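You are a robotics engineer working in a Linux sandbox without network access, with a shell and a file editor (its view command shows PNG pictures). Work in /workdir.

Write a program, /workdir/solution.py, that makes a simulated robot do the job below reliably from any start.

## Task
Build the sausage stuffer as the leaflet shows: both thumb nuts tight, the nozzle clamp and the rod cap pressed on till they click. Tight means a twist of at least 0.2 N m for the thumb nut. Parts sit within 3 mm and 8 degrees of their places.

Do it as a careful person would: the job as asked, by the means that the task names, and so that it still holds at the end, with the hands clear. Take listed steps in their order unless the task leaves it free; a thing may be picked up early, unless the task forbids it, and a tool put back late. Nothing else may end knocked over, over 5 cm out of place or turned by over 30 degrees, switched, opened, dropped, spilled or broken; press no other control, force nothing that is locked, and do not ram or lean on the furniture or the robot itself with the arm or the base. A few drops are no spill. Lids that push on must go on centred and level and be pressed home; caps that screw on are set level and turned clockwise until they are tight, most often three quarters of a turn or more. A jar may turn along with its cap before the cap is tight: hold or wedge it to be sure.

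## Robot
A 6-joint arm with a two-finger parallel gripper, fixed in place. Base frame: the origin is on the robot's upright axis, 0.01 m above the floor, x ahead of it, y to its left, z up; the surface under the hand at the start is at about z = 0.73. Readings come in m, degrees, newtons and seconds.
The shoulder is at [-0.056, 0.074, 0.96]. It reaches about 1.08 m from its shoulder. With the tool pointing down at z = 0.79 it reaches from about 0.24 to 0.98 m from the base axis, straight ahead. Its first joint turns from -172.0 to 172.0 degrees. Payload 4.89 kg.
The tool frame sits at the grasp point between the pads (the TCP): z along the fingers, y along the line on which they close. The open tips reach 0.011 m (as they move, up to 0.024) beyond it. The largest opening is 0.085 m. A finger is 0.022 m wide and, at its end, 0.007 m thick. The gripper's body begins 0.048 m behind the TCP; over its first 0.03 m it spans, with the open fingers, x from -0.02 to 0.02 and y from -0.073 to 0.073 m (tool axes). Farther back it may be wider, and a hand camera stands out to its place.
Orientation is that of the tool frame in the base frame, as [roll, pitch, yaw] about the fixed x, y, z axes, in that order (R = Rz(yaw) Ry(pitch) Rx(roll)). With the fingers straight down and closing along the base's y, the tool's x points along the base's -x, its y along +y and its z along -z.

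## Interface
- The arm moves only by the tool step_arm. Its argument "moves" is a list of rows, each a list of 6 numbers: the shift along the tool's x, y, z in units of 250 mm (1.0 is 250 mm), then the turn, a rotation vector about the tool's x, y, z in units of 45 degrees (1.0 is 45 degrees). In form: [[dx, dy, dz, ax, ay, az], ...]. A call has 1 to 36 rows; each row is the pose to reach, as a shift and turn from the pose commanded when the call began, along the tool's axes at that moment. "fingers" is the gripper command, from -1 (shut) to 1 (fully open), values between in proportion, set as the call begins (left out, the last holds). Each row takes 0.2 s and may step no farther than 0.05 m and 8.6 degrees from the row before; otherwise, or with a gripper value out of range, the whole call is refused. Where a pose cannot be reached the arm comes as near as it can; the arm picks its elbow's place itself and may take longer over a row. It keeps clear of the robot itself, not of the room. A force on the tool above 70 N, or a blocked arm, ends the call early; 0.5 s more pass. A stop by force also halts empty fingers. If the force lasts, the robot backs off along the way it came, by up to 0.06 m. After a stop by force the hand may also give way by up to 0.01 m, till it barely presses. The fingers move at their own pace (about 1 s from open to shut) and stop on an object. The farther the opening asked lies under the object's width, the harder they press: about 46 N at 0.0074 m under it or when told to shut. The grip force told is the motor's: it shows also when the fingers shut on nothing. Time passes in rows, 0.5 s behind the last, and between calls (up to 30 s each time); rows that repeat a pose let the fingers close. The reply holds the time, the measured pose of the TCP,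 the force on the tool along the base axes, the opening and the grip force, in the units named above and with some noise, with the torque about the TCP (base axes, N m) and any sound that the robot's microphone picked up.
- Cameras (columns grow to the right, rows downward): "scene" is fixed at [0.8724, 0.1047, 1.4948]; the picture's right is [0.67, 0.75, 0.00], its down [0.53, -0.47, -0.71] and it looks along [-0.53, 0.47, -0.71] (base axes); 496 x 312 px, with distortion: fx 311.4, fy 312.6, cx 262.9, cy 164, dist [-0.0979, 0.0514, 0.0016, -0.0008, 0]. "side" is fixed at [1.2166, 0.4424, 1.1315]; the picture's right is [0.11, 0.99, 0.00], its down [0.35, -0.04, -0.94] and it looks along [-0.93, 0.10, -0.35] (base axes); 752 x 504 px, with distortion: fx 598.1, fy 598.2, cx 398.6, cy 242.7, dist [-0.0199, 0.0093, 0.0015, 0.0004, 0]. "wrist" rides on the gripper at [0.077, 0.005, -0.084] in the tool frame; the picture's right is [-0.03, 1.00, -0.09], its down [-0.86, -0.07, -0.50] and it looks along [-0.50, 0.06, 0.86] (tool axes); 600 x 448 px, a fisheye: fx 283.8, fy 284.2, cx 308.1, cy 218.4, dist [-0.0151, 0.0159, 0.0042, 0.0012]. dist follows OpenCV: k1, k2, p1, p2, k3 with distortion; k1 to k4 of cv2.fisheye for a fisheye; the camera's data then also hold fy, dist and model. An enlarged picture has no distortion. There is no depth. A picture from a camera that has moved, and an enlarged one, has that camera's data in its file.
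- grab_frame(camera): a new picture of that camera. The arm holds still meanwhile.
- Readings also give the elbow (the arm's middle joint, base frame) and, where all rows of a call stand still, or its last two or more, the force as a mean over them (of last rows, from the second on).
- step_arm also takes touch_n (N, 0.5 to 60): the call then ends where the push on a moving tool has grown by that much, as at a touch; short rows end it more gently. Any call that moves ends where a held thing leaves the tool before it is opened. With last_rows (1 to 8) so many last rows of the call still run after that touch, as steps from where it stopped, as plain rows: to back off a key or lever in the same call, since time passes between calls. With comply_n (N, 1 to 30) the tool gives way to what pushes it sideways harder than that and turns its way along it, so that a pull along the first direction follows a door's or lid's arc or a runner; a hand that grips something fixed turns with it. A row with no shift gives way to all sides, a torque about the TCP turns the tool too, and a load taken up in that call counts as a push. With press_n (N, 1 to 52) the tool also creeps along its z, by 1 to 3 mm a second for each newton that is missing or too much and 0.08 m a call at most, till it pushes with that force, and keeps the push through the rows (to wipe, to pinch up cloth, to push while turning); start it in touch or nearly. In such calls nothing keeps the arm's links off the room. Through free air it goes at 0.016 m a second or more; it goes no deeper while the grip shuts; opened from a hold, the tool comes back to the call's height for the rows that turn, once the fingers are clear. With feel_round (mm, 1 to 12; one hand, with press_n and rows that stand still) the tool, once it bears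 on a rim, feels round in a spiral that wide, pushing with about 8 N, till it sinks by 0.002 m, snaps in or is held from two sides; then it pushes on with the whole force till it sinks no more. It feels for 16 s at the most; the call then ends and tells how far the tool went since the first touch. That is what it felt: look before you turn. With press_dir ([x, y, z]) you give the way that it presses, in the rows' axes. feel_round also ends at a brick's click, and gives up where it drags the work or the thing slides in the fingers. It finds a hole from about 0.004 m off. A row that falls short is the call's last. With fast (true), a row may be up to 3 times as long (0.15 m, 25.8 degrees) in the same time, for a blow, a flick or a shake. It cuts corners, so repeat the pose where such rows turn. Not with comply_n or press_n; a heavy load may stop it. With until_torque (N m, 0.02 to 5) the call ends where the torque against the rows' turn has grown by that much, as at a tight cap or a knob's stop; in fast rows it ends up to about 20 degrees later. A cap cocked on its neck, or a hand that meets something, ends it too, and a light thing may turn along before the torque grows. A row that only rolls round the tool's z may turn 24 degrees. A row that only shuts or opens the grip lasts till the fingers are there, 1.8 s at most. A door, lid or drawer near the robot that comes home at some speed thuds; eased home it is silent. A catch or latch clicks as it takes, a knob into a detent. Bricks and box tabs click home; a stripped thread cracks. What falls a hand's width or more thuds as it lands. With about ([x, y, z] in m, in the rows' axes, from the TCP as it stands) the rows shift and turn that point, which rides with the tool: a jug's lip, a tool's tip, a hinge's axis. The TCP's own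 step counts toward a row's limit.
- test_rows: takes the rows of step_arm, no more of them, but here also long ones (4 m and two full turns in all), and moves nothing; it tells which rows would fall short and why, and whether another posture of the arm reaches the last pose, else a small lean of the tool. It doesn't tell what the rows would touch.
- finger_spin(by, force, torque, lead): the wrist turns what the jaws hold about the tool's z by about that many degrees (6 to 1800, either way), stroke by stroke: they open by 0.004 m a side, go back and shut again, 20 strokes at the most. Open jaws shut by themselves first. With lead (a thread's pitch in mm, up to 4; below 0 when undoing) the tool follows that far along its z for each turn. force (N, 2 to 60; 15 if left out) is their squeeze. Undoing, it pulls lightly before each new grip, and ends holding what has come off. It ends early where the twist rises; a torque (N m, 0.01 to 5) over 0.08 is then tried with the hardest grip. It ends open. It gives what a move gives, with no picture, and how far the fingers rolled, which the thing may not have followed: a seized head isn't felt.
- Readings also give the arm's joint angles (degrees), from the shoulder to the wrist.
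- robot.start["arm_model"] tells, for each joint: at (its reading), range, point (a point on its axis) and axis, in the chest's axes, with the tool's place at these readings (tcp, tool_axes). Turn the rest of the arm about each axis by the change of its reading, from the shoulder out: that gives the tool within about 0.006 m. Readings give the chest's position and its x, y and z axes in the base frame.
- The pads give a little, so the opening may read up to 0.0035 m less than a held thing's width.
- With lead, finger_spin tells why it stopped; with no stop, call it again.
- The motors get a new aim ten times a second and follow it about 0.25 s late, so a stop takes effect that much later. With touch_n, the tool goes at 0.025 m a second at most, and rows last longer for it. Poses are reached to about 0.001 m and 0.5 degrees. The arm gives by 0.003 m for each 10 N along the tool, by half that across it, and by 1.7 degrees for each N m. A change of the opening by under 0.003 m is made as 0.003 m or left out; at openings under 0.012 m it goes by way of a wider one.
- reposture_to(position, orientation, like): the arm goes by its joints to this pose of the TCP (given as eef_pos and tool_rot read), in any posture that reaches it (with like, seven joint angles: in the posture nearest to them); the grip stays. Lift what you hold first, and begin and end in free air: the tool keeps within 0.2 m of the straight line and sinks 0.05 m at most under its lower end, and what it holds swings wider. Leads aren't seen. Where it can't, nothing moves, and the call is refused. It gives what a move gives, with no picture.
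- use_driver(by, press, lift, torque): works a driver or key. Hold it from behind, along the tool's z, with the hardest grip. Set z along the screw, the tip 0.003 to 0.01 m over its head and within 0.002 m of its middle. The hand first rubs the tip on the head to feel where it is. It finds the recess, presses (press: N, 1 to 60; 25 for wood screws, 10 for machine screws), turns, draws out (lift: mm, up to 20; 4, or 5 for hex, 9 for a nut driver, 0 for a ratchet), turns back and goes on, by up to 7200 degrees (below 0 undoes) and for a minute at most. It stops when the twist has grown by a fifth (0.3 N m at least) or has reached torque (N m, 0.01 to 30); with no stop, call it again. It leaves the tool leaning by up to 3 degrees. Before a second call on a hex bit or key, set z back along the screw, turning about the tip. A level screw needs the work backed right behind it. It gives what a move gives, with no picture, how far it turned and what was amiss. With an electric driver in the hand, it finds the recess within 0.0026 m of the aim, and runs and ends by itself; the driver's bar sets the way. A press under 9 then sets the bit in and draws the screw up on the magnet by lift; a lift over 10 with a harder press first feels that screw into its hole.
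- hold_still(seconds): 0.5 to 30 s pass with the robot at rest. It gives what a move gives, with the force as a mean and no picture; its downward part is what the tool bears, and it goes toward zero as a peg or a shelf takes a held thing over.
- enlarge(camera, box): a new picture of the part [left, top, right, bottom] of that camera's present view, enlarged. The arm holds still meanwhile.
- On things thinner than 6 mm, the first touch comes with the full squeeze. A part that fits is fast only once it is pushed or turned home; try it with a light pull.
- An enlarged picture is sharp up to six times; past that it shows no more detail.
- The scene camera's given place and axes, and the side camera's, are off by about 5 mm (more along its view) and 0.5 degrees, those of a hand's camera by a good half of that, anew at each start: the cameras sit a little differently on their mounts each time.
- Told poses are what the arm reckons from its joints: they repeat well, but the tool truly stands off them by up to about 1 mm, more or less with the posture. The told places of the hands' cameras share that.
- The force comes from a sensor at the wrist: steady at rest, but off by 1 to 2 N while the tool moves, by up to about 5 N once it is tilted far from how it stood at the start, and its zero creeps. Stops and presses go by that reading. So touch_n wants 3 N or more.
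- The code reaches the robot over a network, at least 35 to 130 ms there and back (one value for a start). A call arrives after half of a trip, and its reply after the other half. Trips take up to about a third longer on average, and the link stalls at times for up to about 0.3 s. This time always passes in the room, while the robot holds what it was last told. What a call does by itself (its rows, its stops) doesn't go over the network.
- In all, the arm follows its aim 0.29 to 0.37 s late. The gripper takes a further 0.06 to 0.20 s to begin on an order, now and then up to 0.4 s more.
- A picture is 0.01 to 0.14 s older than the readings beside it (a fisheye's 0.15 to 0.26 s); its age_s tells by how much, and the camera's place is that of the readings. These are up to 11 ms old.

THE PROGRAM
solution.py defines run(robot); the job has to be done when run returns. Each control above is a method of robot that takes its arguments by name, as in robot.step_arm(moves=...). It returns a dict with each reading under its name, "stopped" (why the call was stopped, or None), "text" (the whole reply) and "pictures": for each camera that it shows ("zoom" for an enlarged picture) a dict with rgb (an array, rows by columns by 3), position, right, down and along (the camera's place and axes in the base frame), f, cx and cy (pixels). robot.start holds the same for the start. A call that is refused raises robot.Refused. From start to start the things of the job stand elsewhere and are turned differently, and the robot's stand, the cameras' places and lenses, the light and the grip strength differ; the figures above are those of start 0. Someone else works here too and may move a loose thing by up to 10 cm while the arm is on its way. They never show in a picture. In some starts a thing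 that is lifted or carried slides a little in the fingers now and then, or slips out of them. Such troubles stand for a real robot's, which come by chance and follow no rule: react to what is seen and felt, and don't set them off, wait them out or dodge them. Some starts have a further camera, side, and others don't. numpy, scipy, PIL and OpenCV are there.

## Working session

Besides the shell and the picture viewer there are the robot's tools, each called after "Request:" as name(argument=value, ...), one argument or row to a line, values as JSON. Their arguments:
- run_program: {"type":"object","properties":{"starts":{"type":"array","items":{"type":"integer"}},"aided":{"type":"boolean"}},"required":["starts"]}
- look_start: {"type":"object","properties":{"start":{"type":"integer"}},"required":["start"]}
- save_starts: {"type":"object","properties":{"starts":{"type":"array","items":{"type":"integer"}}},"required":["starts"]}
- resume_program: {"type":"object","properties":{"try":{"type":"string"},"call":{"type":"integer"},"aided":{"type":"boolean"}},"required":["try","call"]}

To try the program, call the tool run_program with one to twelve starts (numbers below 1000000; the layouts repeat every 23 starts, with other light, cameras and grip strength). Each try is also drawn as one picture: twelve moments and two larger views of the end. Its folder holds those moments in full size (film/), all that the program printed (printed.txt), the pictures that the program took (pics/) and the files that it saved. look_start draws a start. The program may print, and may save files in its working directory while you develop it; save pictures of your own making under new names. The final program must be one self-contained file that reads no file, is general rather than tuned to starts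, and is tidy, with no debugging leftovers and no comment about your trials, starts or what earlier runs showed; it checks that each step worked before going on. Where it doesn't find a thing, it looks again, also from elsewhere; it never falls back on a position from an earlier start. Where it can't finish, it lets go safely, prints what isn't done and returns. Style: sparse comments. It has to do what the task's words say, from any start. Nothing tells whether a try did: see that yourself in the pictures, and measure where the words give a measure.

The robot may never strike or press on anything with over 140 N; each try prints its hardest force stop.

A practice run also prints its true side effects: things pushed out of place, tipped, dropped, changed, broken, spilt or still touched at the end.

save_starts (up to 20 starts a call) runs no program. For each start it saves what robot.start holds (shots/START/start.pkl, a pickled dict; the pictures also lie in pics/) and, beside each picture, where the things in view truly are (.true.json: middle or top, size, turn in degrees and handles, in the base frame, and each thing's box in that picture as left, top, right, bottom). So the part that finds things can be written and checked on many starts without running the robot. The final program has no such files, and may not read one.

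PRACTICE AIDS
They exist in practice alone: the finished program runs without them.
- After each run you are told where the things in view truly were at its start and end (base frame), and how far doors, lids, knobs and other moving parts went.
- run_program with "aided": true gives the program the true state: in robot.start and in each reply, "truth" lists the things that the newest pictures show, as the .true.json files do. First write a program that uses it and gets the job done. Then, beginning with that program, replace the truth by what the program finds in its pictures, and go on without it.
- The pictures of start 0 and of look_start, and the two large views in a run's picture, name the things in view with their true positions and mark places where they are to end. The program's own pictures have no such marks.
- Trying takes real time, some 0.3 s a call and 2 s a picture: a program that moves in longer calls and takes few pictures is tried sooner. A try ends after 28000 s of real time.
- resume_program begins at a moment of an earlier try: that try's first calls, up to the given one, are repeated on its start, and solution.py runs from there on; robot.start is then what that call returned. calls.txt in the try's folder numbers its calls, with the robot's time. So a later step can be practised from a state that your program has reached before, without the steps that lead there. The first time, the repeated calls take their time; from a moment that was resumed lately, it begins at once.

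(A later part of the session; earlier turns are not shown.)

```bash
cd /workdir && cat src/40_arm.py src/50_plan.py
```

```text
# ---------------------------------------------------------------- the arm

class Trouble(Exception):
    """A step went wrong; it may be tried again."""


class Missing(Exception):
    """The job cannot go on."""


OPEN = 85.0


def tip_depth(opening):
    """How far the fingertips reach beyond the TCP."""
    return np.sqrt(57.5 ** 2 - (opening / 2 - 5.7) ** 2) - 33


def finger_blocks(opening):
    h, tip = opening / 2, tip_depth(opening)
    sizes = [(11, h, h + 7.5, -37.5, 0), (8, h, h + 14, -45, -5), (19.5, h, h + 18, -56, -39),
             (14.5, h, h + 34, -58, -42), (19.5, min(h, 24), min(h + 50, 76), -75, -56),
             (19.5, 20, 66 + h / 4, -110, -75)]
    return [Block((-x, x), (side * y0, side * y1), (tip + z0, tip + z1))
            for x, y0, y1, z0, z1 in sizes for side in (-1, 1)]


PALM = [Block((-19.5, 19.5), (-30, 30), (-95, -48)), Block((-38, 38), (-24, 24), (-150, -90)),
        Block((-24, 24), (-38, 38), (-150, -90)), Block((-58, -37), (-18, 18), (-113, -72)),
        Block((38, 75), (-8, 10), (-122, -95))]


def pointing(yaw, tilt=0.0):
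    """Tool down, camera facing `yaw`, fingers leaning that way by `tilt`."""
    return turn(Z, yaw) @ turn(Y, -tilt) @ np.diag([-1.0, 1, -1])


def line(start, goal, stride=45.0):
    distance, degrees = start.gap(goal)
    count = int(max(distance / stride, degrees / 8)) + 1
    return [start.toward(goal, (k + 1) / count) for k in range(count)]


class Posture:
    """Joint angles and links of the arm for one tool pose."""

    def __init__(self, arm, pose):
        z = pose.axis
        wrist = pose.p - arm.hand_length * z
        v = wrist - arm.origin
        pan = heading(v) - np.degrees(np.arcsin(min(1, arm.side_step / norm(v[:2]))))
        self.ahead, left = turn(Z, pan).T[:2]
        back = unit(np.cross(left, z))
        knuckle = wrist + arm.wrist_length * back
        r, h = (knuckle - arm.origin) @ self.ahead, (knuckle - arm.origin)[2]
        a, b = arm.upper, arm.fore
        bend = np.arccos(np.clip((r * r + h * h - a * a - b * b) / (2 * a * b), -1, 1))
        lean = np.arctan2(r, h) - np.arctan2(b * np.sin(bend), a + b * np.cos(bend))
        self.roll = np.degrees(np.arctan2(-back @ pose.R[:, 1], np.cross(z, back) @ pose.R[:, 1]))
        self.lean, self.bend, flex = np.degrees(lean), np.degrees(bend), angle(z, left)
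        pitch = self.lean + self.bend + np.degrees(np.arctan2(-back[2], -back @ self.ahead))
        self.margin = min(self.lean + 11, self.bend - 16, 148 - self.bend, 65 - abs(flex - 90),
                          170 - abs(self.roll), 220 - pitch)
        elbow = arm.origin + a * (np.sin(lean) * self.ahead + np.cos(lean) * Z)
        self.links = [(wrist + 100 * z, wrist - 15 * z), (wrist - 15 * back, knuckle + 15 * back),
                      (knuckle, knuckle - 145 * left), (knuckle - 127 * left, elbow)]


class Arm:
    def __init__(self, robot):
        self.robot, self.heard = robot, ""
        self.read(robot.start)
        self.aim, self.samples = self.pose, 0
        model = robot.start["arm_model"]
        joints, axes = 1000 * np.array(model["point"]), np.array(model["axis"])
        self.origin = joints[0] + 1000 * np.array(robot.start["chest position"])
        self.upper = norm(np.cross(joints[3] - joints[1], axes[1]))
        self.fore = norm(np.cross(joints[4] - joints[3], axes[1]))
        self.side_step = (joints[5] - joints[0]) @ axes[1]
        self.wrist_length = (joints[5] - joints[6]) @ axes[5]
        self.hand_length = (1000 * np.array(model["tcp"]) - joints[5]) @ axes[6]
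        self.lens = View(robot.start["pictures"]["wrist"])
        self.bracket = self.pose.inv @ self.lens.told
        self.mount, self.white = Pose(), self.lens.white

    def read(self, reply):
        self.reply = reply
        self.pose = Pose(1000 * np.array(reply["eef_pos"]),
                         Rotation.from_euler("xyz", reply["tool_rot"], degrees=True).as_matrix())
        self.width = 1000 * reply["gripper_width"]
        self.heard += str(reply.get("heard", ""))

    @property
    def camera(self):
        return self.bracket @ self.mount

    @cache
    def hand(self, opening):
        """The hand as boxes, the four of the fingertips first."""
        camera = self.bracket @ Block((-15, 15), (-15, 15), (-28, 2)).corners()
        return Shape(finger_blocks(opening) + PALM + [Block(*zip(camera.min(0), camera.max(0)))])

    def rows(self, poses):
        steps = [self.aim.inv @ pose for pose in poses]
        return [[*map(float, s.p / 250), *map(float, turn_vector(s.R) / 45)] for s in steps]

    def step(self, poses, **options):
        """One call of the arm; tells whether it went all the way."""
        self.read(self.robot.step_arm(moves=self.rows(poses), **options))
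        whole = not self.reply["stopped"] and "out of reach" not in self.reply["text"]
        self.aim = poses[-1]
        if not whole or "press_n" in options:
            self.aim, self.samples = self.pose, 0
        if "left the tool" in str(self.reply["stopped"]):
            raise Trouble("the part slipped out of the fingers")
        return whole

    def resync(self):
        """At rest in free air, the readings scatter about the pose last commanded."""
        self.samples = min(self.samples + 1, 6) if max(self.aim.gap(self.pose)) < 1.5 else 1
        self.aim = self.aim.toward(self.pose, 1 / self.samples)

    def follow(self, path, rest=0, **options):
        path = path + path[-1:] * rest
        while path:
            count = 1
            while count < min(36, len(path)) and self.aim.gap(path[count])[1] < 100:
                count += 1
            if not self.step(path[:count], **options):
                return False
            path = path[count:]
        return True

    def go(self, path, rest=0):
        if not self.follow(path, rest):
            raise Trouble("the arm was stopped on its way")
        if rest >= 3:
            self.resync()

    def move(self, goal, stride=30.0, rest=0):
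        self.go(line(self.aim, goal, stride), rest)

    def feel(self, goal, stride, force=6.0):
        """Moves straight to a pose unless something is touched first."""
        return self.follow(line(self.aim, goal, stride), touch_n=force)

    def press(self, force, rows=6, **options):
        self.step([self.aim] * rows, press_n=force, press_dir=[*map(float, -self.aim.R[2])], **options)

    def grip(self, opening, rows=3):
        self.step([self.aim] * rows, fingers=float(np.clip(2 * opening / OPEN - 1, -1, 1)))

    def twirl(self, **options):
        self.read(self.robot.finger_spin(**options))
        self.aim, self.samples = self.pose, 0

    def reachable(self, pose, margin=0):
        """The pose, shifted toward or away from the shoulder if need be; None if that is no help."""
        for _ in range(40):
            posture = Posture(self, pose)
            if posture.margin >= margin:
                return pose
            pose += posture.ahead * (8 if posture.bend > 60 else -8)
        return None

    def sweep(self, a, b):
        """Poses from a to b on an arc about the first joint, with the last joint kept in range."""
        ends = []
        for pose in (a, b):
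            v = pose.p - self.origin
            bearing = heading(v)
            lean = pose.axis @ turn(Z, bearing)
            ends.append(np.array([norm(v[:2]), bearing, v[2], Posture(self, pose).roll, *lean]))
        count = int(max(norm(b.p - a.p) / 22, abs(ends[1][3] - ends[0][3]) / 7, a.gap(b)[1] / 7)) + 1
        for k in range(1, count):
            radius, bearing, height, roll, *lean = ends[0] + k / count * (ends[1] - ends[0])
            R = turn(Z, bearing)
            pose = Pose(self.origin + R @ [radius, 0, height], R @ swing(-Z, unit(lean)) @ pointing(0))
            yield Pose(pose.p, pose.R @ turn(Z, roll - Posture(self, pose).roll))

    def picture(self, centre, radius):
        """An enlarged picture of a ball of space from the hand's camera, or None if out of its view."""
        lens = self.lens
        lens.pose = self.pose @ self.camera
        sight = unit(centre - lens.pose.p)
        uv = lens.project(centre + radius * spokes(3, 1) @ swing(Z, sight).T)
        lo, hi = np.maximum(uv.min(0), 0).astype(int), np.minimum(uv.max(0), lens.size).astype(int)
        if angle(sight, lens.pose.axis) > 50 or (hi - lo).min() < 12:
            return None
        data = self.robot.enlarge(camera="wrist", box=[*map(int, lo), *map(int, hi)])["pictures"]["zoom"]
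        view = View(data, self.mount, self.white)
        view.tool = view.told @ self.bracket.inv
        view.screens = [Body(Shape(finger_blocks(self.width) + PALM[:1]), view.tool)]
        return view


# ---------------------------------------------------------------- grasps and routes

Grasp = namedtuple("Grasp", "tool width cost")
Plan = namedtuple("Plan", "cost grasp part opening goal")
PAD = np.array(list(product(np.arange(-10.5, 11), np.arange(0.25, 37, 0.5))))


def box_gaps(shape, P):
    """The least distance from points to each box of a shape."""
    if not len(P):
        return np.full(len(shape.solids), 99.0)
    lo, hi = (np.array([getattr(s, end) for s in shape.solids], np.float32)[:, :, None] for end in ("lo", "hi"))
    P = P.T.astype(np.float32)
    q = np.maximum(lo - P, P - hi)
    return (np.sqrt((np.maximum(q, 0) ** 2).sum(1)) + np.minimum(q.max(1), 0)).min(1)


def twins(body, step, flip=False):
    """Poses in which a body looks the same."""
    half = body.shape.middle * body.scale
    flips = [np.eye(3)] + [turn(X, 180)] * (flip and body.shape.two_way)
    return [body.pose @ Pose().turned(turn(Z, yaw) @ R, half)
            for yaw in range(0, 360, step if body.shape.round else 180) for R in flips]


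@cache
def grasps(arm, shape, scale, tilt, yaw):
    """Ways to hold a part with the fingers at `tilt` to its axis, the firmest first."""
    R, found = pointing(0, tilt), {}
    cloud = Body(shape, Pose(), scale).cloud()
    pad = PAD[:, :1] * R[:, 0] - PAD[:, 1:] * R[:, 2]
    grips = [grip for grip in shape.grips if grip.yaw == yaw]
    for grip, bite, span in product(grips, (30, 22, 45, 16, 12, 9.5, 7.5, 6, 4.5, 3.5, 2.2), (37, 16, 8)):
        low, high, width, x, y = scale * np.array(grip[:5])
        z = high - bite - pad[:, 2].min() if abs(tilt) <= 90 else low + bite - pad[:, 2].max()
        touching = pad[(pad[:, 2] + z > low) & (pad[:, 2] + z < high) & (PAD[:, 1] < span)]
        if len(touching) < min(70, 6 * (high - low)) + 10:
            continue
        for side in {y, -y}:
            tool = Pose(R=turn(Z, yaw)) @ Pose([x - touching[:, 0].mean(), side, z] - tip_depth(width) * R[:, 2], R)
            gaps = box_gaps(arm.hand(round(width + 0.6)), tool.inv @ cloud)
            if gaps[:8].min() > -0.7 and gaps[8:].min() > min(2, gaps[:8].min()) - 0.01 and gaps[10:].min() > 4:
                cost = 60 / np.sqrt(min(len(touching), 800)) + abs(x) / 15 + 0.3 * (bite > 30) + (width > 50)
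                found.setdefault(tuple(np.round(tool.p / 0.9)), Grasp(tool, width, cost))
    return sorted(found.values(), key=lambda grasp: grasp.cost)


class Room:
    """What the arm has to keep clear of."""

    def __init__(self, arm, scene, without=None):
        self.arm, self.scene, self.keep_out = arm, scene, scene.keep_out
        clouds = [body.cloud() for body in scene.bodies(without) + [scene.sticks]]
        P = np.concatenate(clouds + [scene.base.world(P) for P in BOARD.rims(4)])
        self.points = P[P[:, 2].argsort()]
        self.tree = cKDTree(self.points)

    def near(self, body, margin):
        """Obstacle points about a body, in its own frame."""
        lowest = body.world(body.shape.corners)[:, 2].min() - margin
        P = body.local(self.points[np.searchsorted(self.points[:, 2], lowest):])
        for k in range(3):
            P = P[np.abs(P[:, k] - body.shape.middle[k]) < body.shape.size[k] / 2 + margin]
        return P

    def gaps(self, pose, opening):
        """Free space about the fingertips, and about the rest of the hand."""
        hand = Body(self.arm.hand(round(opening)), pose)
        corners = pose @ hand.shape.corners
        gaps = np.minimum(corners[:, 2] - self.scene.ground(corners), self.keep_out.distance(corners))
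        gaps = gaps.reshape(-1, 8).min(1)
        if gaps.min() > 0:
            gaps = np.minimum(gaps, box_gaps(hand.shape, self.near(hand, 20)))
        return gaps[:4].min(), gaps[4:].min()

    def link_gap(self, posture):
        P = np.concatenate([np.linspace(a, b, 6) for a, b in posture.links])
        return min(self.tree.query(P, distance_upper_bound=100)[0].min(), self.keep_out.distance(P).min(),
                   (P[:, 2] - self.scene.ground(P)).min()) - 52

    def load_gap(self, body):
        P, near = body.rims(8.0), self.near(body, 30)
        return min((P[:, 2] - self.scene.ground(P)).min(), self.keep_out.distance(P).min(),
                   body.distance(body.world(near)).min() if len(near) else 99)

    def strain(self, pose):
        """What speaks against a pose as far as the arm goes; infinite if it cannot be taken."""
        lean = angle(pose.axis, -Z)
        if lean > 72:
            return np.inf
        posture = Posture(self.arm, pose)
        margin = min(posture.margin, Posture(self.arm, pose + 60 * Z).margin)
        if margin < 0 or self.link_gap(posture) < 5:
            return np.inf
        return (lean / 40) ** 2 + 2 * ramp(margin, 15, 0) + abs(posture.roll) / 400

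    def crowding(self, pose, openings, rise):
        """What speaks against bringing the hand straight down to a pose; infinite if it does not fit."""
        cost = 0
        for opening, height in [(w, 0) for w in openings] + [(openings[0], h) for h in np.arange(15, rise, 20)]:
            tips, rest = self.gaps(pose + height * Z, opening)
            if tips < 0.3 or rest < 3.5:
                return np.inf
            cost = max(cost, 2.5 * ramp(tips, 3, 0.3) ** 2 + 3 * ramp(rest, 14, 3.5) ** 2)
        return cost

    def best_pose(self, poses, grasp, slacks, rise, limit=np.inf):
        """The cheapest (cost, part pose, opening) of ranked poses."""
        best = (np.inf, None, None)
        for (strain, pose), (extra, slack) in product(poses, enumerate(slacks)):
            if strain + extra < min(best[0] - 0.2, limit):
                opening = min(OPEN, grasp.width + slack)
                cost = strain + extra + self.crowding(pose @ grasp.tool, (opening, grasp.width), rise)
                best = min(best, (cost, pose, opening), key=lambda found: found[0])
        return best

    def ranked(self, poses, grasp, rise):
        strains = [(self.strain(pose @ grasp.tool), pose) for pose in poses]
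        return sorted((pair for pair in strains if pair[0] < np.inf
                       and Posture(self.arm, pair[1] @ grasp.tool + rise * Z).margin >= 0), key=lambda pair: pair[0])

    def plan(self, part, goals, rise, tilts=range(-150, 151, 10), avoid=()):
        """The best way to take a part and lower it to one of the goal poses, or None."""
        best = Plan(np.inf, *[None] * 4)
        picks, lift = twins(part, 15), max(40, self.scene.rise(part))
        overhung = norm((part.middle - self.scene.base.pose.p)[:2]) < 190

        def least(way):
            z = pointing(way[1], way[0])[:, 2]
            return sum(min(angle(pose.R @ z, -Z) for pose in poses) ** 2 for poses in (picks, goals)) / 1600

        for way in sorted(product(tilts, {grip.yaw for grip in part.shape.grips}), key=least):
            options = grasps(self.arm, part.shape, part.scale, *way) if least(way) < min(6.5, best.cost - 2) else []
            if not options:
                continue
            starts = sorted(((strain + 3 * sum((pose @ options[0].tool).gap(old)[1] < 35 for old in avoid), pose)
                             for strain, pose in self.ranked(picks, options[0], lift)), key=lambda pair: pair[0])
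            ends = self.ranked(goals, options[0], rise) if starts else []
            for grasp in options if ends else ():
                spare = best.cost - 0.2 - grasp.cost
                if starts[0][0] + ends[0][0] > spare:
                    break
                placing, goal, _ = self.best_pose(ends, grasp, [7], 0, spare - starts[0][0])
                if starts[0][0] + placing < spare:
                    picking, pose, opening = self.best_pose(starts, grasp, [16, 8], 200 if overhung else 40, spare - placing)
                    if picking + placing < spare:
                        best = Plan(grasp.cost + picking + placing, grasp, part.moved(pose), opening, goal)
        return best if best.grasp else None

    def poke(self, point, tilts):
        """The best tool pose that sets the shut fingertips on a point, or None."""
        turned = [(pointing(yaw, tilt), [11 * np.sign(tilt), 0, tip_depth(0)])
                  for yaw, tilt in product(range(0, 360, 15), tilts)]
        bare = Grasp(Pose(), 0, 0)
        poses = self.ranked([Pose(point - R @ tip, R) for R, tip in turned], bare, 40)
        return self.best_pose(poses, bare, [0], 0)[1]

    def free_spots(self, radius):
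        """Places on the board with room for a part, the roomiest and handiest first."""
        base = self.scene.base
        cells = grid(340, 10)
        cells = base.world(cells[BOARD.distance(cells - Z) < 0])
        tall = self.points[self.points[:, 2] > base.pose.p[2] + 25]
        low, high = (cKDTree(P[:, :2]).query(cells[:, :2])[0] for P in (self.points, tall))
        reach = norm((cells - self.arm.origin)[:, :2], axis=1)
        scores = (10 * np.minimum(low - radius, 6) + np.minimum(low - radius, 25) + 0.5 * np.minimum(high, 130)
                  + 0.5 * np.minimum(self.keep_out.distance(cells), 130) - 0.5 * np.maximum(abs(reach - 680), 100))
        for _ in range(4):
            spot = cells[scores.argmax()]
            scores[norm(cells - spot, axis=1) < 60] = -np.inf
            yield spot

    def is_clear(self, pose, load, margin):
        return (min(self.gaps(pose, self.arm.width)) > margin and self.link_gap(Posture(self.arm, pose)) > 0
                and (load is None or self.load_gap(load.moved(pose @ load.pose)) > margin))

    def column(self, pose, height, load):
        """Poses straight up from one, bent only where the reach ends; None if that way is not free."""
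        poses = []
        for z in np.linspace(0, height - pose.p[2], int((height - pose.p[2]) / 40) + 2)[1:]:
            poses.append(self.arm.reachable(pose + z * Z))
            if poses[-1] is None or (norm((poses[-1].p - pose.p)[:2]) > 1 and not self.is_clear(poses[-1], load, 5)):
                return None
        return poses

    def route(self, goal, load=None):
        """Up, across and down to a pose, no higher than it takes; `load` is the held part in the tool's frame."""
        start = self.arm.aim
        for height in np.arange(max(start.p[2], goal.p[2]), self.scene.base.pose.p[2] + 520, 25):
            up, down = self.column(start, height, load), self.column(goal, height, load)
            if not up or not down:
                continue
            across = []
            for pose in chain([up[-1]], map(self.arm.reachable, self.arm.sweep(up[-1], down[-1])), [down[-1]]):
                if pose is None or not self.is_clear(pose, load, 18):
                    break
                across.append(pose)
            else:
                return rows_along([start] + up) + rows_along(across[:1] * 2) + rows_along(across) \
                    + rows_along(across[-1:] * 2) * 2 + rows_along(down[::-1] + [goal])
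        raise Trouble("there is no free way for the arm")


def rows_along(poses):
    """As few rows as follow a chain of poses."""
    lengths = np.cumsum([0] + [max(np.divide(a.gap(b), (42, 7.5))) + 1e-6 for a, b in zip(poses, poses[1:])])
    marks = np.interp(np.linspace(0, lengths[-1], int(lengths[-1]) + 2)[1:-1], lengths, np.arange(len(poses)))
    return [poses[int(m)].toward(poses[int(m) + 1], m % 1) for m in marks] + poses[-1:]
```

```bash
cd /workdir && cat src/60_build.py
```

```text
# ---------------------------------------------------------------- looking

class Lookout:
    """Carries the hand's camera about and keeps the scene up to date."""

    def __init__(self, robot):
        self.robot, self.arm = robot, Arm(robot)
        self.scene = self.load = None

    def travel(self, goal, rest=0):
        self.arm.go(Room(self.arm, self.scene).route(goal, self.load), rest)

    def vantage(self, target, yaw, tilt, distance, side=0):
        R = pointing(yaw, tilt)
        return Pose(target - R @ (distance * turn(X, side) @ turn(Y, -15) @ Z + self.arm.camera.p), R)

    def stand(self, poses):
        """Goes to the first of the poses that is free and in reach, if there is one."""
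        room = Room(self.arm, self.scene)
        for pose in poses:
            if (pose and Posture(self.arm, pose).margin >= 2 and room.is_clear(pose, None, 20)
                    and min(room.gaps(pose, OPEN)) > 15):
                self.travel(pose, rest=5)
                return True
        return False

    def red_spots(self):
        """Places where the fixed cameras see the most red, as the base is."""
        cells = grid(1100, 10) + (self.arm.origin[2] - 205) * Z
        red = 0
        for name in {"scene", "side"} & set(self.robot.start["pictures"]):
            view = View(self.robot.start["pictures"][name])
            uv = view.project(cells).reshape(221, 221, 2)
            r, g, b = np.moveaxis(view.sample(uv), -1, 0)
            red = red + cv2.blur(ramp((r - np.maximum(g, b)) / (r + 15), 0.35, 0.75) * view.inside(uv), (15, 15))
        red = (red - cv2.blur(red, (35, 35))).ravel() * (np.abs(norm(cells[:, :2], axis=1) - 680) < 330)
        for _ in range(5):
            spot = cells[red.argmax()]
            red[norm(cells - spot, axis=1) < 170] = -1
            yield spot

    def find_base(self):
        arm, shifts = self.arm, grid(90, 5)
        for spot in self.red_spots():
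            goal = arm.reachable(self.vantage(spot, heading(spot - arm.origin), 0, 400))
            start = arm.aim + max(goal.p[2] - arm.aim.p[2], 0) * Z
            arm.go(rows_along([arm.aim, start]) + rows_along([start, *arm.sweep(start, goal), goal]), rest=5)
            view = arm.picture(spot, 200)
            turned = [Body(BASE, Pose(spot - 12 * Z, turn(Z, yaw)), 0.955) for yaw in range(0, 360, 5)]
            scores = np.array([scan(body, [view], shifts, 5) for body in turned])
            yaw, shift = np.unravel_index(scores.argmax(), scores.shape)
            base = fit(turned[yaw] + shifts[shift], [view], (8, 6, 4, 3, 2, 1, 1), tilt=0)
            if support(base, [view]) > 0.45:
                self.scene = Scene(base)
                return view
        raise Trouble("the base was not found")

    def circle(self):
        """Pictures of the base from all round."""
        arm, base = self.arm, self.scene.base
        target = base.world([0, -20, 50])
        bearing, views = heading(target - arm.origin), []
        for yaw, tilt, distance in ((-100, 0, 330), (-30, 25, 300), (20, 15, 500), (60, 30, 310), (110, 20, 420),
                                    (150, 0, 310)):
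            if self.stand(arm.reachable(self.vantage(target, bearing + yaw, tilt, distance + more)) for more in (0, 50)):
                views += [arm.picture(target, 145), arm.picture(base.world([0, -35, 50]), 62)]
        return [view for view in views if view]

    def calibrate(self, first):
        """Finds the base's pose and size, and the camera's true seat."""
        arm, views = self.arm, [first] + self.circle()
        base, arm.mount = fit(self.scene.base, views, np.repeat((8, 6, 4, 3, 2, 1.2, 0.8, 0.6, 0.5), 2), tilt=0.1,
                              grow=0.03, mount=arm.mount)
        if support(base, views) < 0.45:
            raise Trouble("the base could not be measured")
        self.scene = Scene(base)
        arm.white = self.scene.white(views)

    def survey(self, turned):
        """Pictures of the whole work place from several stands."""
        arm, base = self.arm, self.scene.base
        patches = base.world(list(product((-330, -110, 110, 330, 500), (-150, 60), [10])))
        views = []
        for target in base.world([(-300, -140, 0), (-260, 40, 0), (-90, -130, 0), (100, -150, 0), (200, 20, 0),
                                  (330, -20, 0), (310, -160, 0)]):
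            yaw = heading(target - arm.origin) + turned
            poses = [self.vantage(target, yaw, tilt, 420) for tilt in (0, -15, 15, 30)]
            if self.stand(poses + [arm.reachable(poses[0], 3)]):
                eye = arm.pose @ arm.camera
                views += [arm.picture(patch, 165) for patch in patches
                          if angle(patch - eye.p, -Z) < 48 and norm(patch - target) < 225]
        return [view for view in views if view]

    def take_stock(self, effort=0):
        """Finds the loose parts anew; with more effort, from other sides and on the stuffer itself too."""
        scene = self.scene
        views = self.survey((0, 70, -70, 130)[effort % 4]) + (self.circle() if effort else [])
        old, scene.loose = scene.loose, []
        for part in old:
            score, seen = scene.refine(part, views, scene.bodies(), (2, 1, 0.7, 0.5))
            scene.loose += [seen] * int(score > 0.5)
        centre = scene.base.world([0, -40, 0])
        for (radius, levels), shape in product([(620, [0]), (180, range(0, 170, 7))][:1 + effort], SHAPES.values()):
            if scene.lacking(shape):
                scene.search(shape, scene.lacking(shape), views, scene.tiles(centre, radius), levels)

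    def close_up(self, body, margin=10.0):
        return self.arm.picture(body.middle, body.extent + margin)

    def another_look(self, body, views, margin=14.0):
        """Adds a close-up from a new direction in which little hides the body."""
        arm, others, options = self.arm, self.scene.bodies(body), []
        facing_now = heading(arm.aim.R[:, 1]) - 90
        P = body.rims(body.shape.extent / 2)
        for yaw, tilt, side in product((0, 50, -50, 100, -100, 180), (-15, 5, 35), (-20, 20)):
            poses = [self.vantage(body.middle, facing_now + yaw, tilt, body.extent + far, side) for far in (200, 270, 350)]
            eye = poses[0] @ arm.camera.p
            if all(angle(eye - body.middle, view.pose.p - body.middle) > 28 for view in views):
                hidden = np.any([other.hides(P + 2 * unit(eye - P), eye) for other in others], axis=0).mean()
                options += [(6 * hidden + abs(yaw) / 100 + abs(tilt + 5) / 60 + 0.6 * k, pose) for k, pose in enumerate(poses)]
        if self.stand(pose for _, pose in sorted(options, key=lambda pair: pair[0])):
            return [view for view in views + [self.close_up(body, margin)] if view]
        return views

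    def inspect(self, part):
        """Measures a loose part from close by; None if it is not there."""
        scene = self.scene
        views = self.another_look(part, self.another_look(part, []))
        scene.loose.remove(part)
        others = scene.bodies()
        score, seen = scene.refine(part, views, others)
        if score < 0.55:
            scene.search(part.shape, 1, views, [part.middle], least=score)
            seen = scene.loose.pop() if len(scene.bodies()) > len(others) else seen
        if support(seen, views, others) < (0.3 if part.shape.limp else 0.45):
            scene.doubted.append(part)
            return None
        seen += np.clip(-scene.hover(seen, others), 0, 1.5) * Z
        scene.loose.append(seen)
        return seen

    def find(self, goal):
        """A loose part of the kind that belongs at a goal."""
        for effort in range(5):
            while parts := [part for part in self.scene.loose if part.shape is goal.shape]:
                part = self.inspect(min(parts, key=lambda part: norm(part.middle - goal.middle)))
                if part:
                    return part
            if effort < 4:
                self.take_stock(effort)
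        raise Missing("a part is nowhere to be seen")

    def look_over(self, goal, gate):
        """The part as it is seen at or above its place; None if it is not there."""
        others = self.scene.bodies()
        views = [view for view in [self.close_up(goal)] if view]
        for _ in range(3):
            seen = fit(goal, views, (2, 1.5, 1, 0.7, 0.5), others, shift=1, tilt=2, yaw=2)
            if support(seen, views, others) > 0.55 and is_seated(seen, goal):
                return seen
            views = self.another_look(goal, views, min(gate, 30) + 5)
        guesses = [goal + height * Z for height in np.arange(0, gate + 4, 2.5)]
        seen = max((fit(guess, views, others=others, shift=2, tilt=6) for guess in guesses),
                   key=lambda body: merit(body, views, others))
        return seen if support(seen, views, others) > 0.4 else None


def is_seated(body, goal):
    return norm(body.middle - goal.middle) < 2.2 and angle(body.pose.axis, goal.pose.axis) < 5


def upright(body, goal):
    """The pose nearest to a body's own in which it looks as it does at the goal."""
    return Pose(goal.p, swing(body.pose.axis, goal.axis) @ body.pose.R) if body.shape.round else goal


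# ---------------------------------------------------------------- the job

class Builder(Lookout):
    def __init__(self, robot):
        super().__init__(robot)
        self.failed_grips, self.is_fast = [], False

    @property
    def held(self):
        return self.load.moved(self.arm.pose @ self.load.pose)

    def height(self, goal):
        return self.held.pose.p[2] - goal.p[2]

    def take(self, part, plan):
        arm, scene = self.arm, self.scene
        tool = plan.part.pose @ plan.grasp.tool
        depth = min(part.top - (tool @ arm.hand(round(plan.opening)).corners)[:, 2].min(), 60) + 12
        above = tool + depth * unit(Z - tool.R[2, 1] * tool.R[:, 1])
        arm.grip(plan.opening, 1)
        self.travel(above, rest=5)
        views, others = [view for view in [self.close_up(part)] if view], scene.bodies(part)
        seen = fit(part, views, (2, 1.5, 1, 0.7, 0.5), others, shift=(1, 1, 0.05), tilt=0, yaw=0)
        self.failed_grips.append(tool)
        if any(view.sees(part.rims(), others).mean() > 0.3 for view in views):
            if support(seen, views, others) < 0.25:
                raise Trouble("the part is no longer where it was")
            tool += np.clip(seen.middle - part.middle, -1.5, 1.5)
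        if not arm.feel(tool, 5) and not arm.feel(tool, 2) and arm.pose.gap(tool)[0] > 1.5:
            raise Trouble("the hand touched something on its way down")
        arm.grip(0)
        if abs(arm.width - plan.grasp.width + 0.7) > 3 or arm.width < 1.5:
            arm.grip(max(plan.opening, arm.width + 4))
            raise Trouble("the fingers missed the part")
        scene.loose.remove(part)
        self.load = part.moved(arm.pose.inv @ tool @ plan.grasp.tool.inv)
        lifted = arm.aim + 20 * Z
        if not arm.feel(lifted, 5, 15) and not arm.feel(lifted, 3, 15):
            self.let_go(20)
            raise Trouble("the part does not come up")
        self.failed_grips.pop()

    def see_load(self):
        """Measures how the part sits in the fingers."""
        arm, held = self.arm, self.held
        if arm.width < 1.5:
            raise Trouble("the part slipped out of the fingers")
        view, others = self.close_up(held, 14), self.scene.bodies()
        if held.shape.limp or not view:
            return
        pads, y = arm.pose @ [0, 0, tip_depth(arm.width) - 8], arm.pose.R[:, 1]
        best = (-1, None)
        for roll, slide in product((0, 7, -7, 15, -15, 25, -25), (0, 3, 6, 10, 15, -4, -8)):
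            guess = held.moved(held.pose.turned(turn(y, roll), pads)) + -slide * Z
            seen = fit(guess, [view], (3, 2, 1.5, 1, 1, 0.7, 0.5, 0.4), others, shift=1, tilt=3, yaw=1)
            score = support(seen, [view], others) - 0.002 * (abs(roll) + abs(slide))
            best = max(best, (score, seen), key=lambda pair: pair[0])
            if best[0] > 0.62:
                break
        if best[0] < 0.35:
            raise Trouble("the part is not seen well in the hand")
        self.load = best[1].moved(view.tool.inv @ best[1].pose)

    def bring(self, goal, goals, rise, drop):
        """Carries the held part to above a goal pose, or to another if the hand no longer fits there."""
        arm, room = self.arm, Room(self.arm, self.scene)
        for _ in range(3):
            self.travel((goal + rise * Z) @ self.load.pose.inv, rest=5)
            self.see_load()
            goal, grasp = upright(self.held, goal), Grasp(self.load.pose.inv, arm.width, 0)
            tips, rest = room.gaps(goal @ grasp.tool + drop * Z, arm.width + 6)
            if tips > -1.2 and rest > 1 and room.strain(goal @ grasp.tool) < np.inf:
                arm.move(goal @ grasp.tool + rise * Z, 8)
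                return goal
            ends = room.ranked([pose + (drop + 1) * Z for pose in goals], grasp, rise)
            goal = room.best_pose(ends, grasp, [6], 0)[1]
            if goal is None:
                break
            goal += -(drop + 1) * Z
        raise Trouble("the part sits badly in the fingers")

    def line_up(self, goal, height):
        """Brings the held part to a height straight above its goal."""
        arm = self.arm
        for _ in range(3):
            arm.feel(upright(self.held, goal + height * Z) @ self.load.pose.inv, 5)
            arm.move(arm.aim, rest=3)
            self.see_load()
            tool = upright(self.held, goal + height * Z) @ self.load.pose.inv
            if max(tool.gap(arm.aim)) < 1.5:
                break
        arm.feel(tool, 3)

    def sink(self, goal, gate, drop):
        """Lowers the held part until it touches; tells whether it has come down far enough."""
        arm = self.arm
        for _ in range(6):
            before = self.height(goal)
            for height, stride in ((gate - 3, 2), (min(gate - 3, drop + 4), 5), (-3.5, 2)):
                if height < self.height(goal) - 1 and not arm.feel(arm.aim + (height - self.height(goal)) * Z, stride, 7):
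                    break
            if self.height(goal) < min(drop + 1.6, gate + 1):
                return True
            if self.height(goal) > before - 1.5:
                break
        return False

    def insert(self, goal, gate, drop):
        arm = self.arm
        for spiral in (0, 3, 5):
            self.line_up(goal, max(gate, drop) + 5)
            if self.sink(goal, gate, drop):
                return
            arm.step([arm.aim] * 3)
            self.see_load()
            if spiral and self.height(goal) > drop + 1.6:
                arm.press(10, feel_round=spiral)
                arm.press(2)
            if self.height(goal) < drop + 1.6 or spiral and self.sink(goal, gate, drop):
                return
        raise Trouble("the part does not go in")

    def let_go(self, rise):
        arm = self.arm
        self.load = None
        arm.grip(arm.width + 8)
        arm.move(arm.aim + 10 * Z, 5)
        arm.move(arm.reachable(arm.aim + rise * Z) or arm.aim, 25, rest=5)

    def click(self, forces):
        """Presses down harder and harder until the catch is heard."""
        arm = self.arm
        for force in forces:
            arm.press(force, 8)
            if "snap" in arm.heard or "click" in arm.heard:
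                break
        arm.press(2)
        return "snap" in arm.heard or "click" in arm.heard

    def screw(self, goal):
        arm = self.arm
        for _ in range(4):
            arm.twirl(by=1800, force=15, torque=0.3, lead=1.25)
            print('height', self.height(goal), arm.reply['text'].split('\n')[0])
        return True

    def resting_poses(self, part, spot, tilt):
        """Poses in which a part touches the board at a spot, with its axis at `tilt` from upright."""
        poses = []
        for yaw in range(0, 1 if part.shape.round and tilt % 180 == 0 else 360, 45):
            body = part.moved(Pose(R=turn(Z, yaw) @ turn(X, tilt)))
            poses += twins(body + (spot - [*body.middle[:2], body.foot]), 15 if tilt % 180 == 0 else 90, True)
        return poses

    def set_down(self, pose):
        arm = self.arm
        self.travel((pose + 25 * Z) @ self.load.pose.inv, rest=3)
        arm.feel(arm.aim + -30 * Z, 3, 4)
        self.scene.loose.append(self.load.moved(pose))
        self.let_go(30)

    def restage(self, part):
        """Sets a part down where it is easier to take, as nearly upright as can be."""
        room = Room(self.arm, self.scene, part)
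        flat = part.size[2] < part.size[1] / 3
        for tilt in (0, 60 if flat else 90, 180):
            for spot in room.free_spots(part.extent if tilt % 180 else part.size[0] / 2):
                plan = room.plan(part, self.resting_poses(part, spot + 2 * Z, tilt), 30, avoid=self.failed_grips)
                if plan and (norm((spot - part.middle)[:2]) > 30 or tilt < angle(part.pose.axis, Z) - 20):
                    self.take(part, plan)
                    return self.set_down(self.bring(plan.goal, [plan.goal], 30, 3))
        raise Trouble("there is no way to take the part")

    def free_hand(self):
        """Lifts the hand clear, and sets down what it still holds."""
        arm = self.arm
        if arm.width < 1.5 or arm.reply["grasp_force"] < 5 or "left the tool" in str(arm.reply["stopped"]):
            self.load = None
        arm.feel(arm.reachable(arm.aim + 30 * Z) or arm.aim, 5, 25)
        arm.move(arm.aim, rest=4)
        if self.load:
            room, grasp = Room(arm, self.scene), Grasp(self.load.pose.inv, arm.width, 0)
            for lift, tilt, spot in product((2, 12), (0, 90, 180), list(room.free_spots(self.load.size[0] / 2))):
                poses = self.resting_poses(self.load, spot + lift * Z, tilt)
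                pose = room.best_pose(room.ranked(poses, grasp, 30), grasp, [8], 0)[1]
                if pose:
                    return self.set_down(pose)

    def place(self, step, goal):
        """Takes a part and sets it on its place."""
        arm, scene = self.arm, self.scene
        gate, drop, rise = step.gate * scene.scale, step.drop * scene.scale, scene.rise(goal) + 24
        goals = twins(goal, 15, True)
        tilts = [0] if step.action == "screw" else range(-150, 151, 10)
        for _ in range(4):
            part = self.find(goal)
            plan = Room(arm, scene, part).plan(part, [pose + drop * Z for pose in goals], rise, tilts, self.failed_grips)
            if plan:
                break
            self.restage(part)
        else:
            raise Trouble("there is no way to bring the part to its place")
        self.take(part, plan)
        pose = self.bring(plan.goal + -drop * Z, goals, rise, drop)
        if rise > gate + 45:
            self.line_up(pose, rise - 19)
        arm.heard = ""
        self.insert(pose, gate, gate if step.action == "screw" else drop)
        self.is_fast = step.action == "lay" or (self.click((10, 20)) if step.action == "click" else self.screw(pose))
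        self.let_go(30)

    def touch_down(self, point, height, tilts):
        """Lowers the shut fingertips onto a point from a height above it; tells whether they touched."""
        arm = self.arm
        tool = Room(arm, self.scene).poke(point + 2 * Z, tilts)
        if not tool:
            return False
        self.travel(tool + (height + 60) * Z)
        arm.grip(0)
        arm.move(tool + height * Z, 20, rest=3)
        return not arm.feel(tool + -5 * Z, 2)

    def press_home(self, goal, gate):
        arm = self.arm
        arm.heard = ""
        if self.touch_down(goal.world(goal.shape.size[2] * Z), gate + 6, [0]):
            self.is_fast = self.click((20, 35, 52, 52))
        arm.move(arm.aim + 45 * Z, 10, rest=5)

    def tamp(self, goal, gate):
        """Pats a rubber ring down all round."""
        arm, (bore, height) = self.arm, goal.shape.solids[0].plain[-1]
        for yaw in range(0, 360, 45):
            self.touch_down(goal.world(turn(Z, yaw) @ [bore + 8, 0, height]), gate + 5, (0, 30, -30, 50, -50))
            arm.move(arm.aim + 20 * Z, 10)

    def fit_part(self, step):
        scene, goal = self.scene, self.scene.goal(step)
        self.failed_grips, self.is_fast = [], step.action == "lay"
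        mend = in_play = False
        for _ in range(14):
            try:
                seen = self.look_over(goal, step.gate) if in_play else None
                if seen and is_seated(seen, goal) and self.is_fast:
                    return scene.fitted.append(goal)
                centred = seen and norm((seen.middle - goal.middle)[:2]) < 2.5
                if mend and step.name in ("gasket", "seal"):
                    mend = False
                    self.tamp(goal, step.gate)
                elif mend and centred and step.action == "click":
                    mend = False
                    self.press_home(goal, step.gate)
                else:
                    if seen and not scene.clashes(seen, scene.loose):
                        scene.loose.append(seen)
                    elif in_play and scene.lacking(goal.shape):
                        self.take_stock()
                    in_play = True
                    self.place(step, goal)
                    mend = True
            except Trouble as trouble:
                print(f"{step.name}: {trouble}; trying again")
                self.free_hand()
                in_play = scene.lacking(goal.shape) > 0
        raise Missing(f"the {step.name} could not be fitted")
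```

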